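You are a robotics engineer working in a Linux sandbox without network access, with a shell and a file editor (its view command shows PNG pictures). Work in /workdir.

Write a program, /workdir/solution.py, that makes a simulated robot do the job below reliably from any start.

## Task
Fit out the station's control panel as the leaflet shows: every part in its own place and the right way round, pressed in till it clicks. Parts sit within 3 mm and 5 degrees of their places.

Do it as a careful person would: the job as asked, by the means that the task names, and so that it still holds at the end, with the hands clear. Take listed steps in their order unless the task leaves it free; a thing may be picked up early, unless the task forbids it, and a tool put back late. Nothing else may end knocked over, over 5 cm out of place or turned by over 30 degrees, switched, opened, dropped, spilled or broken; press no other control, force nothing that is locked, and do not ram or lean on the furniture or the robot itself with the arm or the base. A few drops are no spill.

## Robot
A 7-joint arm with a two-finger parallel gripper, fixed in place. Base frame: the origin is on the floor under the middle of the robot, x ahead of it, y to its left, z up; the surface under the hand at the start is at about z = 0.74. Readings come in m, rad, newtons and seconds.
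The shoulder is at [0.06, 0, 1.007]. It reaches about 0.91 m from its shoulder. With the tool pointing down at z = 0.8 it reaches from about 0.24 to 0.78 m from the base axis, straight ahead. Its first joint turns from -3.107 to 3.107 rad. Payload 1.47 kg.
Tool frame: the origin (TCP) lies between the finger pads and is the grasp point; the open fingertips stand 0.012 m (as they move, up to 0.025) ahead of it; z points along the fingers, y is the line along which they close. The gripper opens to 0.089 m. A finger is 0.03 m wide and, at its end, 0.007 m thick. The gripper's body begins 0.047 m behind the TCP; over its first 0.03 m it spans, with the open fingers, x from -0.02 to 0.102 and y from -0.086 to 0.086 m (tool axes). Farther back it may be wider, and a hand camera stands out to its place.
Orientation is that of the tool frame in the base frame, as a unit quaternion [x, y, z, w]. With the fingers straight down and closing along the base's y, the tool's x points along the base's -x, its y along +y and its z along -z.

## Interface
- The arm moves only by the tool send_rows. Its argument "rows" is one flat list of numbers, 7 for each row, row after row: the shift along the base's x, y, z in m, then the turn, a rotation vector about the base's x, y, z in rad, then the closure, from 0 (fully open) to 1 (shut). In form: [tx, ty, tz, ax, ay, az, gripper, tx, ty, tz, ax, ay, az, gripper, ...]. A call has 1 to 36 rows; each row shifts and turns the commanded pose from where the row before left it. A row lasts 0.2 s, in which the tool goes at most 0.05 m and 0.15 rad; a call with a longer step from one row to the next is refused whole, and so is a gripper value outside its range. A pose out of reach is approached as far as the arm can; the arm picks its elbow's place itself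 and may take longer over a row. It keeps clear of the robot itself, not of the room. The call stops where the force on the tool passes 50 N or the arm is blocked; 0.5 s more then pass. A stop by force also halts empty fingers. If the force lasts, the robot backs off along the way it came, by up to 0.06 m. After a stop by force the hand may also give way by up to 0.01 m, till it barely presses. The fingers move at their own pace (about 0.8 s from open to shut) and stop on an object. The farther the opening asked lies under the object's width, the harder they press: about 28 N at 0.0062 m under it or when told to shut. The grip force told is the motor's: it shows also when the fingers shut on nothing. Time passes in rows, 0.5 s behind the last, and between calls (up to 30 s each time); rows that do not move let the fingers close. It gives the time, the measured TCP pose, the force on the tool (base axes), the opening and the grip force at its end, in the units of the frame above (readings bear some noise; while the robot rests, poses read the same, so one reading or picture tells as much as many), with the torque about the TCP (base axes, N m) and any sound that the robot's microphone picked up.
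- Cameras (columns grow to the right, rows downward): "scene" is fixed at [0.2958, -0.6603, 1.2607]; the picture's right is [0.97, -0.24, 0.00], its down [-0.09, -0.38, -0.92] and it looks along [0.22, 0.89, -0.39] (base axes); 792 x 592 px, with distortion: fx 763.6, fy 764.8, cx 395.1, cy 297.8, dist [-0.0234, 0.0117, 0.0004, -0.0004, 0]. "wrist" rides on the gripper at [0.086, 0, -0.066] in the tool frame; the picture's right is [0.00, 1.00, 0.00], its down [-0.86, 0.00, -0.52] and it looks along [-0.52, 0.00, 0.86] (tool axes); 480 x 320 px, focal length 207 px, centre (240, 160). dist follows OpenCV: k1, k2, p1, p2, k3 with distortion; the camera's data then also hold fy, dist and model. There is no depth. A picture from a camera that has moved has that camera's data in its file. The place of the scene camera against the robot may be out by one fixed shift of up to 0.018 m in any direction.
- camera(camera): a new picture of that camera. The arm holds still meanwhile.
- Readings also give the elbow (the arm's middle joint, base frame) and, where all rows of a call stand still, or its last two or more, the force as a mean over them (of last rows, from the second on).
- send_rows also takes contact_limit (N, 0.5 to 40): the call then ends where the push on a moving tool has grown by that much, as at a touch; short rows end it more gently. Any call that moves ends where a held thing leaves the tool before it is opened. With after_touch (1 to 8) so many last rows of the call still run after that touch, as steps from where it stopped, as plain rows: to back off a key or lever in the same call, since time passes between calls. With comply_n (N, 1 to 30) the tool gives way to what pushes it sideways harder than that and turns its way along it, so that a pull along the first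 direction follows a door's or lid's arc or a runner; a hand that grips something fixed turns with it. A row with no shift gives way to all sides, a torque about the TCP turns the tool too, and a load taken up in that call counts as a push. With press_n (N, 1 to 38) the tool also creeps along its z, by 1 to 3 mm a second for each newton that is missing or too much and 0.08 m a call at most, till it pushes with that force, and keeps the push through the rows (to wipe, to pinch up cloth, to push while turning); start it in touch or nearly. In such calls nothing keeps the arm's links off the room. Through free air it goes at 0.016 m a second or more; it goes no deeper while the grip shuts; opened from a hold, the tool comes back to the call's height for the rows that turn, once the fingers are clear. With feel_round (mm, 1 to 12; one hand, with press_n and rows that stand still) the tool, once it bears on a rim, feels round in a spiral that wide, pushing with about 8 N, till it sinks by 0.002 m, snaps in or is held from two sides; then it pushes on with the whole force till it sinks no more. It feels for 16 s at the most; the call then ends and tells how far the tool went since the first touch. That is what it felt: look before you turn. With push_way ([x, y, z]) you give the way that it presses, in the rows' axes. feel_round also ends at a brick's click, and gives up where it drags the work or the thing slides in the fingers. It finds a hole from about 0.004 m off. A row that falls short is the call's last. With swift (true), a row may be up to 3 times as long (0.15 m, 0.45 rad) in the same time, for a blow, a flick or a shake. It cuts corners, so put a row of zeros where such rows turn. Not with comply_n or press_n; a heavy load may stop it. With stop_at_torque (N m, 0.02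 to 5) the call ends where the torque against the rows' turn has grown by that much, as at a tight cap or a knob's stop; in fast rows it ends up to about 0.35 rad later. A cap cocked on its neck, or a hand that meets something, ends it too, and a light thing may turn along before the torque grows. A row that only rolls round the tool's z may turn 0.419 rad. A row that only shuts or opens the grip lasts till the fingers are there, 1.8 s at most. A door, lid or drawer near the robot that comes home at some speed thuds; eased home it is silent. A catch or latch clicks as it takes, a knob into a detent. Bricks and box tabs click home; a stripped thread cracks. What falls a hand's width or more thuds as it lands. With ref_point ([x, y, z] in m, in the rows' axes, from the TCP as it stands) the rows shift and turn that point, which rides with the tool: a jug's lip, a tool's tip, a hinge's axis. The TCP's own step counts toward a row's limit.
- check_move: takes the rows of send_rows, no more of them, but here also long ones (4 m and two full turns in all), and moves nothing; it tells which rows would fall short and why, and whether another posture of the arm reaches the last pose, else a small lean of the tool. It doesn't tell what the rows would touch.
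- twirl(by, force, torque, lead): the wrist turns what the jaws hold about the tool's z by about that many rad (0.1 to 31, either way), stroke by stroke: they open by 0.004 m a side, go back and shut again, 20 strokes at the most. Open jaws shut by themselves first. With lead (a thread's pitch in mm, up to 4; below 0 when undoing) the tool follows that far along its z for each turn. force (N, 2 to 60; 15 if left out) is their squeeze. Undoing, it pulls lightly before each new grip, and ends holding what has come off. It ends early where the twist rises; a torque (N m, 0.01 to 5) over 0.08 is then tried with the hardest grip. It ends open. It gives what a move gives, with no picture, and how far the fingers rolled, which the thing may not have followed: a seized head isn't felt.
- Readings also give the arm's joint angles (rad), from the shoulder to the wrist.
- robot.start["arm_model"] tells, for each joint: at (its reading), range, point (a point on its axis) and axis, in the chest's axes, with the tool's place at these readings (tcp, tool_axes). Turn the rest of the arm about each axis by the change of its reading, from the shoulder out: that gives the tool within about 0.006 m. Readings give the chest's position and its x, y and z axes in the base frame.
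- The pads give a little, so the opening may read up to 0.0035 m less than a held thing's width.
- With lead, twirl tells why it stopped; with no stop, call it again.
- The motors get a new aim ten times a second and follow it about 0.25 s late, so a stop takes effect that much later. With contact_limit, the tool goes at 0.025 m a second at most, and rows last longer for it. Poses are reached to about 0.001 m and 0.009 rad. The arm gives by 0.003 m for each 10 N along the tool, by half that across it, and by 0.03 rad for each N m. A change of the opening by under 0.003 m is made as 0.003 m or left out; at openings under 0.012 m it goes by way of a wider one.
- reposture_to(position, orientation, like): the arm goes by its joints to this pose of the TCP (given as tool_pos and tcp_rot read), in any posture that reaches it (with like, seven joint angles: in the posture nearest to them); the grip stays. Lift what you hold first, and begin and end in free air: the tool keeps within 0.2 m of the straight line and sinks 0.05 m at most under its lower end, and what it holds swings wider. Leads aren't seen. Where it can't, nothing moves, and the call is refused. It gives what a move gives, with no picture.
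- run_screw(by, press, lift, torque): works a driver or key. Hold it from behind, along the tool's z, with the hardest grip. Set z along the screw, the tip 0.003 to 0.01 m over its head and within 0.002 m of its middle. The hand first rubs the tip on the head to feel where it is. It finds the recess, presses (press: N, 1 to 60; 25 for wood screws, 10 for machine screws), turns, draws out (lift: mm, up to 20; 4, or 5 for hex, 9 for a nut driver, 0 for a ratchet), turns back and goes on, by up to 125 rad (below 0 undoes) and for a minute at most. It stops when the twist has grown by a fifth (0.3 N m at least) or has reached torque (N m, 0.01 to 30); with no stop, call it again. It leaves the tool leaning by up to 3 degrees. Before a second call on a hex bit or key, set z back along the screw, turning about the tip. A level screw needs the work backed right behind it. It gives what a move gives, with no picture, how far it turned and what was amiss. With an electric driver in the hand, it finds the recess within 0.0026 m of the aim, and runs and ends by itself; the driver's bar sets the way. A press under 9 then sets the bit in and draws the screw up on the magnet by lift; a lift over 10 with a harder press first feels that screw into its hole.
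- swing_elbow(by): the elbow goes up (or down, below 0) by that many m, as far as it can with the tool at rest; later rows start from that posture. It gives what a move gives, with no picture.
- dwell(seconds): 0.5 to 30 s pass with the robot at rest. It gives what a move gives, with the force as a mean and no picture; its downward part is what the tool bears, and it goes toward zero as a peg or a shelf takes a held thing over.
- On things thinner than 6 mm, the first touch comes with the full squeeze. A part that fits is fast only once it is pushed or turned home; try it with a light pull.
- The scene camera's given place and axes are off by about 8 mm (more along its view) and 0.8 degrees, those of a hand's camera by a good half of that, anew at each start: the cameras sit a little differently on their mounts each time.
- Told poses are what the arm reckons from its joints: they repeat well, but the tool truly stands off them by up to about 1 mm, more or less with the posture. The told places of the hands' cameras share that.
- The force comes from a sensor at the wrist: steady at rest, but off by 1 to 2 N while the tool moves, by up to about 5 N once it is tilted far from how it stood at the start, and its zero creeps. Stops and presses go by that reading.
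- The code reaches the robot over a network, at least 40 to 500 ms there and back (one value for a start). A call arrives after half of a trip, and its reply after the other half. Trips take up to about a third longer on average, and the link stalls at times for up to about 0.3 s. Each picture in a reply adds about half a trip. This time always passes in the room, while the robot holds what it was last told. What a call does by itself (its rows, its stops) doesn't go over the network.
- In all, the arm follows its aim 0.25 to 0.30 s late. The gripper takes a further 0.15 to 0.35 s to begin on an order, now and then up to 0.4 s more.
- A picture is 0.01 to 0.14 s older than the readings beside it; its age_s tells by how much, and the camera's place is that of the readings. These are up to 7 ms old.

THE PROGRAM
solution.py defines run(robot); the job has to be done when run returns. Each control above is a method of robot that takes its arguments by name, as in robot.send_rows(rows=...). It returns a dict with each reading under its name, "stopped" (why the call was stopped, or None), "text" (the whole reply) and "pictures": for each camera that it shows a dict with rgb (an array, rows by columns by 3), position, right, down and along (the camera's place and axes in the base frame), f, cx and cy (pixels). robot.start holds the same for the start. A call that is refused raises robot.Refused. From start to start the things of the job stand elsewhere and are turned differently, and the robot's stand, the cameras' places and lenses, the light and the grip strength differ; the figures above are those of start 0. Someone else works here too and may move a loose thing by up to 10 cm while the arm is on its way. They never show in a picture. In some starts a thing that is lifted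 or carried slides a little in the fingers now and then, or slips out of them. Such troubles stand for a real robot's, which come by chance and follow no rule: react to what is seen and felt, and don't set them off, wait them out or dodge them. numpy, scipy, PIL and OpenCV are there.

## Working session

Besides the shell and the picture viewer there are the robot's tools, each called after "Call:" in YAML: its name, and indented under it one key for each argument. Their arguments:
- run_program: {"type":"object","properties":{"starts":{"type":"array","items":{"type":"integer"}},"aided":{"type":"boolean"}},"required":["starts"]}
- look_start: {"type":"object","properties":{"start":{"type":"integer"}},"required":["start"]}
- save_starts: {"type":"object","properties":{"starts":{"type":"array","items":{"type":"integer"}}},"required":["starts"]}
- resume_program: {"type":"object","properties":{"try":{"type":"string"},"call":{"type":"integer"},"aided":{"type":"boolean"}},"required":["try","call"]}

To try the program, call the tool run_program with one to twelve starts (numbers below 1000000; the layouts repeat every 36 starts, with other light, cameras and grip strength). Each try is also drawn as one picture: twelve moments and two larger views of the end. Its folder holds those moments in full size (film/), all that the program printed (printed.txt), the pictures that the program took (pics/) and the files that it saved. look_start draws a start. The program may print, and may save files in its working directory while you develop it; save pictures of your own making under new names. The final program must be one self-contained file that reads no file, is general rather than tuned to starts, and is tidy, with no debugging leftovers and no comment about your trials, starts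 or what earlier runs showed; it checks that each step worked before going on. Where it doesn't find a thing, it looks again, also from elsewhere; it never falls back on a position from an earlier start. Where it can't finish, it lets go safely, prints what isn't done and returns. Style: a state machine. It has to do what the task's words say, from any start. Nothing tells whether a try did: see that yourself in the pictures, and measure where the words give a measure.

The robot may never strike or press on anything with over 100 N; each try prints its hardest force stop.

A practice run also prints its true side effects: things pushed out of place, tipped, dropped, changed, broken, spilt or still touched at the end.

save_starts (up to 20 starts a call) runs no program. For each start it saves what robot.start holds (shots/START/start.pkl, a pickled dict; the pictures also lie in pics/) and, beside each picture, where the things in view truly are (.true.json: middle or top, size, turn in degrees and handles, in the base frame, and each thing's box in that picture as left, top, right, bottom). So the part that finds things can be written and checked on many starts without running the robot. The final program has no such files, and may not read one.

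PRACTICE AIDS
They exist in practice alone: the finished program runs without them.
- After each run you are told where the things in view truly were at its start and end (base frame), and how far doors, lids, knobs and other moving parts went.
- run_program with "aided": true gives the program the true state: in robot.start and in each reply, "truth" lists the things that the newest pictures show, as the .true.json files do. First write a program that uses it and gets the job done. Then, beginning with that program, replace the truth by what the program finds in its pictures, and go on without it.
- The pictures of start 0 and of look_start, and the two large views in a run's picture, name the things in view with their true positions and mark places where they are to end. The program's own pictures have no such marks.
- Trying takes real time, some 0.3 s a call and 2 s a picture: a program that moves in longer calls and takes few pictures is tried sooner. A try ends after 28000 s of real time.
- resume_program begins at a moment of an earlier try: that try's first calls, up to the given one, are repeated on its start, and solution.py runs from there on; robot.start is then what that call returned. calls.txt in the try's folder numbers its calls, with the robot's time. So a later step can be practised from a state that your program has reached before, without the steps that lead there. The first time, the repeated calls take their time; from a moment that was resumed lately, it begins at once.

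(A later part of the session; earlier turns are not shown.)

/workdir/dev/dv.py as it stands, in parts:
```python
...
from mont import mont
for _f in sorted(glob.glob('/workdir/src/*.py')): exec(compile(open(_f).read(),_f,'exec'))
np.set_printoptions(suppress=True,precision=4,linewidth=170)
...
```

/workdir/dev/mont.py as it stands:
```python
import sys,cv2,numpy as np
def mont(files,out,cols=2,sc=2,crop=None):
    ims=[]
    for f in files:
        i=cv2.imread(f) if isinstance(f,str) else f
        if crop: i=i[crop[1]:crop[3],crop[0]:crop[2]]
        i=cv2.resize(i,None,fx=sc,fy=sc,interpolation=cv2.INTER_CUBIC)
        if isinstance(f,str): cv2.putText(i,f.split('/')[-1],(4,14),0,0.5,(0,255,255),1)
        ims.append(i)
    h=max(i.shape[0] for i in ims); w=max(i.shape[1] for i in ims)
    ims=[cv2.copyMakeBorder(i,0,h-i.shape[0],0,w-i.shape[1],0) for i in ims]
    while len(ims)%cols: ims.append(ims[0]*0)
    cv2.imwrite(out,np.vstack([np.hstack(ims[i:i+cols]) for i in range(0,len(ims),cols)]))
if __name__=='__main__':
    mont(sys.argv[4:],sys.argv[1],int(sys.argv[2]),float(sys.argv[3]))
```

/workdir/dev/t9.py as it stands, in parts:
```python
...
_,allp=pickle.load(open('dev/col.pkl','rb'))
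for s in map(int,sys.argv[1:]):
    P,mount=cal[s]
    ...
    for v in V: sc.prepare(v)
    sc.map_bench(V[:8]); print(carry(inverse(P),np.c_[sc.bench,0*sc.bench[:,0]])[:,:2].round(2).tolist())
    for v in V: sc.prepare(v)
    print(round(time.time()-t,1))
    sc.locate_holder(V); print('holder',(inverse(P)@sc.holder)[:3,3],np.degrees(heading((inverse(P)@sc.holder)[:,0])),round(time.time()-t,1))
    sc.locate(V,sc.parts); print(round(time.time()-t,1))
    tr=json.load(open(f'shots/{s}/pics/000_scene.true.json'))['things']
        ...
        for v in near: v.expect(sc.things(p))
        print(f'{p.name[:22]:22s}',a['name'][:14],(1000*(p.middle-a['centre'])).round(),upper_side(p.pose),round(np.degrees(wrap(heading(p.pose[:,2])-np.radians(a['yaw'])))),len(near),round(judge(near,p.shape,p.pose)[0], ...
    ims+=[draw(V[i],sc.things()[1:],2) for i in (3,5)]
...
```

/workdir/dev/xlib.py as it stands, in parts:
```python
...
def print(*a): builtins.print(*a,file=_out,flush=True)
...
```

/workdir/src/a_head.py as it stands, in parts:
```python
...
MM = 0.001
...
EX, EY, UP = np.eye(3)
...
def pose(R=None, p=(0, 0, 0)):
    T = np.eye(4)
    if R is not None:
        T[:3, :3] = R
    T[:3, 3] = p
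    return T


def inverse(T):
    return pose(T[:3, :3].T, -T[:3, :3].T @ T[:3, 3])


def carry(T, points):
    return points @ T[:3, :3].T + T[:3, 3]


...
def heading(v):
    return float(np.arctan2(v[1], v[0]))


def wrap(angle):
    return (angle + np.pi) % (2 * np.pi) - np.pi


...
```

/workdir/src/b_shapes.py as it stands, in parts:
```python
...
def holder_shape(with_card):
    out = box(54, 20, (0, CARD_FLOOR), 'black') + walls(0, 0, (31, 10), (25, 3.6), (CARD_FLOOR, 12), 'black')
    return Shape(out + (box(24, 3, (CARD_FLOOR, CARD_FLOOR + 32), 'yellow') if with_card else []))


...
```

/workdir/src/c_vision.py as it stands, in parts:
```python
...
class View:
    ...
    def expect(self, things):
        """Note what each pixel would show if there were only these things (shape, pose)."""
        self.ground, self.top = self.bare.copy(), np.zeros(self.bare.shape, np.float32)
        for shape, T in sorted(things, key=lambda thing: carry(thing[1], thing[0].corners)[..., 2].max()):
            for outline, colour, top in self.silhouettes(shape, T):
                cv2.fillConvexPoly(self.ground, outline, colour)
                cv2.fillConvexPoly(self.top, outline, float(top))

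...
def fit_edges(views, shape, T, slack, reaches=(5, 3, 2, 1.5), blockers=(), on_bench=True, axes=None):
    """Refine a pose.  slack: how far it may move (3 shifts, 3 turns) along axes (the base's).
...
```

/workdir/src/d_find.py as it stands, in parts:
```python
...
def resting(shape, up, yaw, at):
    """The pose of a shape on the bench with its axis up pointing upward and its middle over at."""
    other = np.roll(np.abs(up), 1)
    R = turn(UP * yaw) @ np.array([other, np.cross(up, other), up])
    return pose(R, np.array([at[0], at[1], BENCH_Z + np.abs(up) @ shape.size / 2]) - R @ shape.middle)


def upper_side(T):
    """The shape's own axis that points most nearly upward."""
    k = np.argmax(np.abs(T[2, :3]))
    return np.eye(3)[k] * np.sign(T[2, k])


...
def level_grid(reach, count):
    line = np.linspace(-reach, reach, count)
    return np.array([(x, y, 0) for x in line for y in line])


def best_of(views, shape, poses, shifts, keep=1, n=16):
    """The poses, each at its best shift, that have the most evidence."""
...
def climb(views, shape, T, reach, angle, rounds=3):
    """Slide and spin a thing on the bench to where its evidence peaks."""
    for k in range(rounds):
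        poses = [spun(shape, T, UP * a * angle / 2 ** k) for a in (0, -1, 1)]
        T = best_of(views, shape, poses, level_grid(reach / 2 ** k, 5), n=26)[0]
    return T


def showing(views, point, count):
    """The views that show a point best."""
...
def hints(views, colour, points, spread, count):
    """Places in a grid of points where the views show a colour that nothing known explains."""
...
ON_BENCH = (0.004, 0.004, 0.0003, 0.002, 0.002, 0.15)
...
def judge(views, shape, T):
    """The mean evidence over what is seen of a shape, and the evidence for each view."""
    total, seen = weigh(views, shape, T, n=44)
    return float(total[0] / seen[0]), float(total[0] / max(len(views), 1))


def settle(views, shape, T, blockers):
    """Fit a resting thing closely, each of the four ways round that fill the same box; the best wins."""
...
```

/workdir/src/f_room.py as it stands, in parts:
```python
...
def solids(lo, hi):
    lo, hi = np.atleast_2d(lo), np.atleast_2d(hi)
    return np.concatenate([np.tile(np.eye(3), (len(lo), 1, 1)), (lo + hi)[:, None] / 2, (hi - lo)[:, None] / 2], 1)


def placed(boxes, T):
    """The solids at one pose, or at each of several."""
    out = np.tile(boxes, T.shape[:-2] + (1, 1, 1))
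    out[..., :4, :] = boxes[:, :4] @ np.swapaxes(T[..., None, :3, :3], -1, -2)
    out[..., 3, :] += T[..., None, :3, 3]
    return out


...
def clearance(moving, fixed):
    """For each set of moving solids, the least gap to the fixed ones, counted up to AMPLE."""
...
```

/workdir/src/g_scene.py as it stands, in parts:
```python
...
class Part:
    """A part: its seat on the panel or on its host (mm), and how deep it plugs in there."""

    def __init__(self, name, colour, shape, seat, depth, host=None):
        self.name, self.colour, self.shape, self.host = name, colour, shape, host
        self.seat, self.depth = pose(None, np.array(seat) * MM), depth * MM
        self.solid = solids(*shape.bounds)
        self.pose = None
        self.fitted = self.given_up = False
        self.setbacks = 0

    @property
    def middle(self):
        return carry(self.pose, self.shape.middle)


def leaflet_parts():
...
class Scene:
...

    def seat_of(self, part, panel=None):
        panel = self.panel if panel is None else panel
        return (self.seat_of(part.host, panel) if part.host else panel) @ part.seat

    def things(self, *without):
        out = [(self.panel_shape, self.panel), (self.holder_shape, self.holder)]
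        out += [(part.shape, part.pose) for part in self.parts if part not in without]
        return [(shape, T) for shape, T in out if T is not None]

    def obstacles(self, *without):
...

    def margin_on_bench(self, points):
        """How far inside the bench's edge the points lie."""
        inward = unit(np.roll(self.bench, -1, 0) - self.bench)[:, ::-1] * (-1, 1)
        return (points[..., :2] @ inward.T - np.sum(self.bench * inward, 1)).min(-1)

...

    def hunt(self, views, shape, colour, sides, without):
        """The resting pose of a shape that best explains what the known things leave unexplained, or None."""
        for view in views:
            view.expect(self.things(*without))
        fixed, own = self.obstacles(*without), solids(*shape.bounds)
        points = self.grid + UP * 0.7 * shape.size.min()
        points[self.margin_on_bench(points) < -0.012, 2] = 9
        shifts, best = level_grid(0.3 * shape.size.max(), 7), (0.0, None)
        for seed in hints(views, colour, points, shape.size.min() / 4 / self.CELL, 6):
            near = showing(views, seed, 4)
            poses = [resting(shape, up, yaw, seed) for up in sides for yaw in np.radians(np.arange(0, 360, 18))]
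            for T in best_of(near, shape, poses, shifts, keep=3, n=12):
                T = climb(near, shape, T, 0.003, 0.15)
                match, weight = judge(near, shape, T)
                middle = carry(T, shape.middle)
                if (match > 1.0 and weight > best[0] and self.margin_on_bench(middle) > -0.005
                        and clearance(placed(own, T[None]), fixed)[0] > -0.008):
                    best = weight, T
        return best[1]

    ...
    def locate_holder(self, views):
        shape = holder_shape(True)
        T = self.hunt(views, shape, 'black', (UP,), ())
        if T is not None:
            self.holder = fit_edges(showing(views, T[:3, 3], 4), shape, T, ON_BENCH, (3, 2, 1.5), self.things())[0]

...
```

View /workdir/start0/pics/000_scene.png

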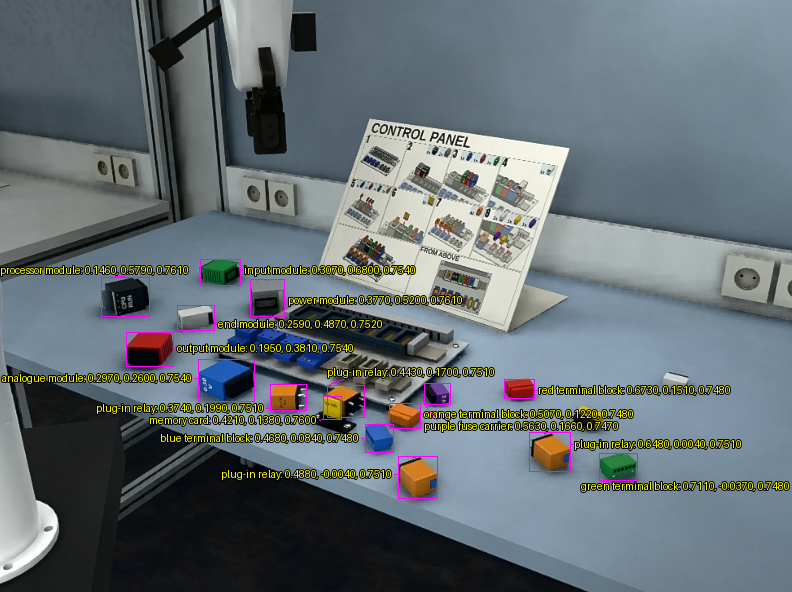

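```bash
cd /workdir && python - <<'E'
import re
s=open('src/g_scene.py').read()
i=s.index('    def hunt(')
s=s[:i]+'''    def hunt(self, views, shape, colour, sides):
        """The resting pose of a shape that best explains what the known things leave unexplained, or None."""
        fixed, own = self.obstacles(), solids(*shape.bounds)
        points = self.grid + UP * 0.7 * shape.size.min()
        points[self.margin_on_bench(points) < -0.012, 2] = 9
        shifts, best = level_grid(0.3 * shape.size.max(), 7), (0.0, None)
        for seed in hints(views, colour, points, shape.size.min() / 4 / self.CELL, 6):
            near = showing(views, seed, 3)
            poses = [resting(shape, up, yaw, seed) for up in sides for yaw in np.radians(np.arange(0, 360, 18))]
            for T in best_of(near, shape, poses, shifts, keep=len(sides), n=12):
                T = climb(near, shape, T, 0.003, 0.15)
                match, weight = judge(near, shape, T)
                if (match > 1.0 and weight > best[0] and self.margin_on_bench(carry(T, shape.middle)) > -0.005
                        and clearance(placed(own, T[None]), fixed)[0] > -0.008):
                    best = weight, T
        return best[1]

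    def locate(self, views, sides):
        """Look for the parts whose places aren't known, the large ones first, with these sides up."""
        for part in sorted(self.lost, key=lambda part: -part.shape.size.prod()):
            if part is self.card:
                self.locate_card(views)
                continue
            self.expect(views)
            T = self.hunt(views, part.shape, part.colour, sides)
            if T is not None:
                T, match, share = settle(showing(views, carry(T, part.shape.middle), 4), part.shape, T, self.things())
                note('locate', part.name, T[:3, 3], upper_side(T), match, share)
                if match > 1.2 and share > 0.4:
                    part.pose = T

    def locate_card(self, views):
        """Look for the card in its holder."""
        shape, known, self.holder = holder_shape(True), self.holder, None
        self.expect(views)
        T, self.holder = self.hunt(views, shape, self.card.colour, (UP,)), known
        if T is not None:
            near = showing(views, T[:3, 3], 4)
            T, share = fit_edges(near, shape, T, ON_BENCH, (3, 2, 1.5), self.things()[:1])
            card = T @ pose(None, UP * CARD_FLOOR * MM)
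            note('holder', T[:3, 3], share, judge(near, shape, T), judge(near, self.card.shape, card))
            if share > 0.4 and min(judge(near, shape, T)[0], judge(near, self.card.shape, card)[0]) > 1.2:
                self.holder, self.card.pose = T, card
'''
s=s.replace('''    def seat_of(''','''    @property
    def lost(self):
        return [part for part in self.loose if part.pose is None]

    def seat_of(''')
s=s.replace('''    def margin_on_bench(''','''    def expect(self, views, *without):
        for view in views:
            view.expect(self.things(*without))

    def margin_on_bench(''')
open('src/g_scene.py','w').write(s)
d=open('dev/dv.py').read()
d=d.replace("for _f in sorted","def note(*a): print(*[np.round(x,3).tolist() if isinstance(x,(float,np.ndarray,np.floating,tuple)) else x for x in a])\nfor _f in sorted",1)
open('dev/dv.py','w').write(d)
t=open('dev/t9.py').read()
t=t.replace("    sc.locate_holder(V); print('holder',(inverse(P)@sc.holder)[:3,3],np.degrees(heading((inverse(P)@sc.holder)[:,0])),round(time.time()-t,1))\n","")
t=t.replace("sc.locate(V,sc.parts)","sc.locate(V,(EX,))").replace("for s in map","note=lambda *a:None\nimport dv; dv.note=lambda *a: print(*a) if a[0]=='holder' else None\nfor s in map")
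t=t.replace("        print(f'{p.name[:22]","        if np.linalg.norm(p.middle-a['centre'])>0.003 or judge(near,p.shape,p.pose)[0]<2.2 or abs(wrap(heading(p.pose[:,2])-np.radians(a['yaw'])))>0.07: print(f'{p.name[:22]")
t=t.replace("; print(carry(inverse(P),np.c_[sc.bench,0*sc.bench[:,0]])[:,:2].round(2).tolist())","")
open('dev/t9.py','w').write(t)
E
rm -f v/a.png; python dev/t9.py 0 6
```

```text
leaflet [-0.0236  0.2143  0.005 ] [-0.0254  0.2222  0.0057] 1.9
3.3
holder [0.4215 0.1382 0.7399] 0.6144009044090932 (2.655063753536961, 0.0025826526576447884) (2.370719282463746, 0.000927086845489449)
17.4
power module           power module [ 0. -0.  0.] [1. 0. 0.] 179 4 2.05
processor module       processor modu [0. 0. 0.] [1. 0. 0.] 177 3 2.54
input module           input module [0. 0. 0.] [1. 0. 0.] 178 1 2.66
output module          output module [ 1.  1. -0.] [1. 0. 0.] 178 4 2.59
analogue module        analogue modul [ 1.  1. -0.] [1. 0. 0.] 178 4 2.54
end module             end module [ 0. -0.  0.] [1. 0. 0.] 179 4 2.5
terminal block of the  orange termina [ 2.  1. -0.] [1. 0. 0.] 165 4 2.59
terminal block of the  green terminal [ 2.  0. -0.] [1. 0. 0.] -180 3 2.85
terminal block of the  red terminal b [ 1.  1. -0.] [1. 0. 0.] -180 4 2.65
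terminal block of the  blue terminal  [0. 1. 0.] [1. 0. 0.] 179 4 2.81
memory card            memory card [ 0.  0. -0.] [0. 0. 1.] -103 4 2.95
purple fuse carrier    purple fuse ca [1. 1. 1.] [1. 0. 0.] 180 4 2.45
yellow fuse carrier    plug-in relay [79. 59. -4.] [1. 0. 0.] 110 3 2.5
white fuse carrier     red terminal b [214. -32.  -1.] [1. 0. 0.] -44 1 2.5
leaflet [-0.1228  0.1258  0.005 ] [-0.1129  0.1242  0.0079] 2.1
3.8
holder [0.4218 0.2085 0.7404] 0.636305789876467 (2.6988395383312205, 0.0031429981501744347) (2.2765105661523344, 0.0010833553667775014)
19.1
power module           power module [ 0. -0. -0.] [1. 0. 0.] 178 4 2.32
processor module       processor modu [ 1. -1.  0.] [1. 0. 0.] 177 4 2.2
input module           input module [ 0. -1. -0.] [1. 0. 0.] 178 4 2.61
output module          output module [ 0. -1. -1.] [1. 0. 0.] 178 2 2.73
analogue module        analogue modul [ 0. -1.  0.] [1. 0. 0.] 178 4 2.65
end module             end module [-0. -0.  0.] [1. 0. 0.] -180 4 2.31
terminal block of the  orange termina [ 1. -1. -0.] [1. 0. 0.] 180 4 2.58
terminal block of the  green terminal [ 1. -1. -0.] [1. 0. 0.] 179 4 2.81
terminal block of the  red terminal b [ 0. -0. -0.] [1. 0. 0.] 179 3 2.83
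terminal block of the  blue terminal  [-0. -1. -0.] [1. 0. 0.] 179 3 2.75
memory card            memory card [ 1. -1.  0.] [0. 0. 1.] -90 4 2.96
purple fuse carrier    purple fuse ca [ 1. -1.  0.] [1. 0. 0.] -180 1 2.38
yellow fuse carrier    blue terminal  [-53. -82.  -1.] [1. 0. 0.] 32 4 2.6
white fuse carrier     plug-in relay [49. 94. -4.] [1. 0. 0.] -40 4 1.75
```

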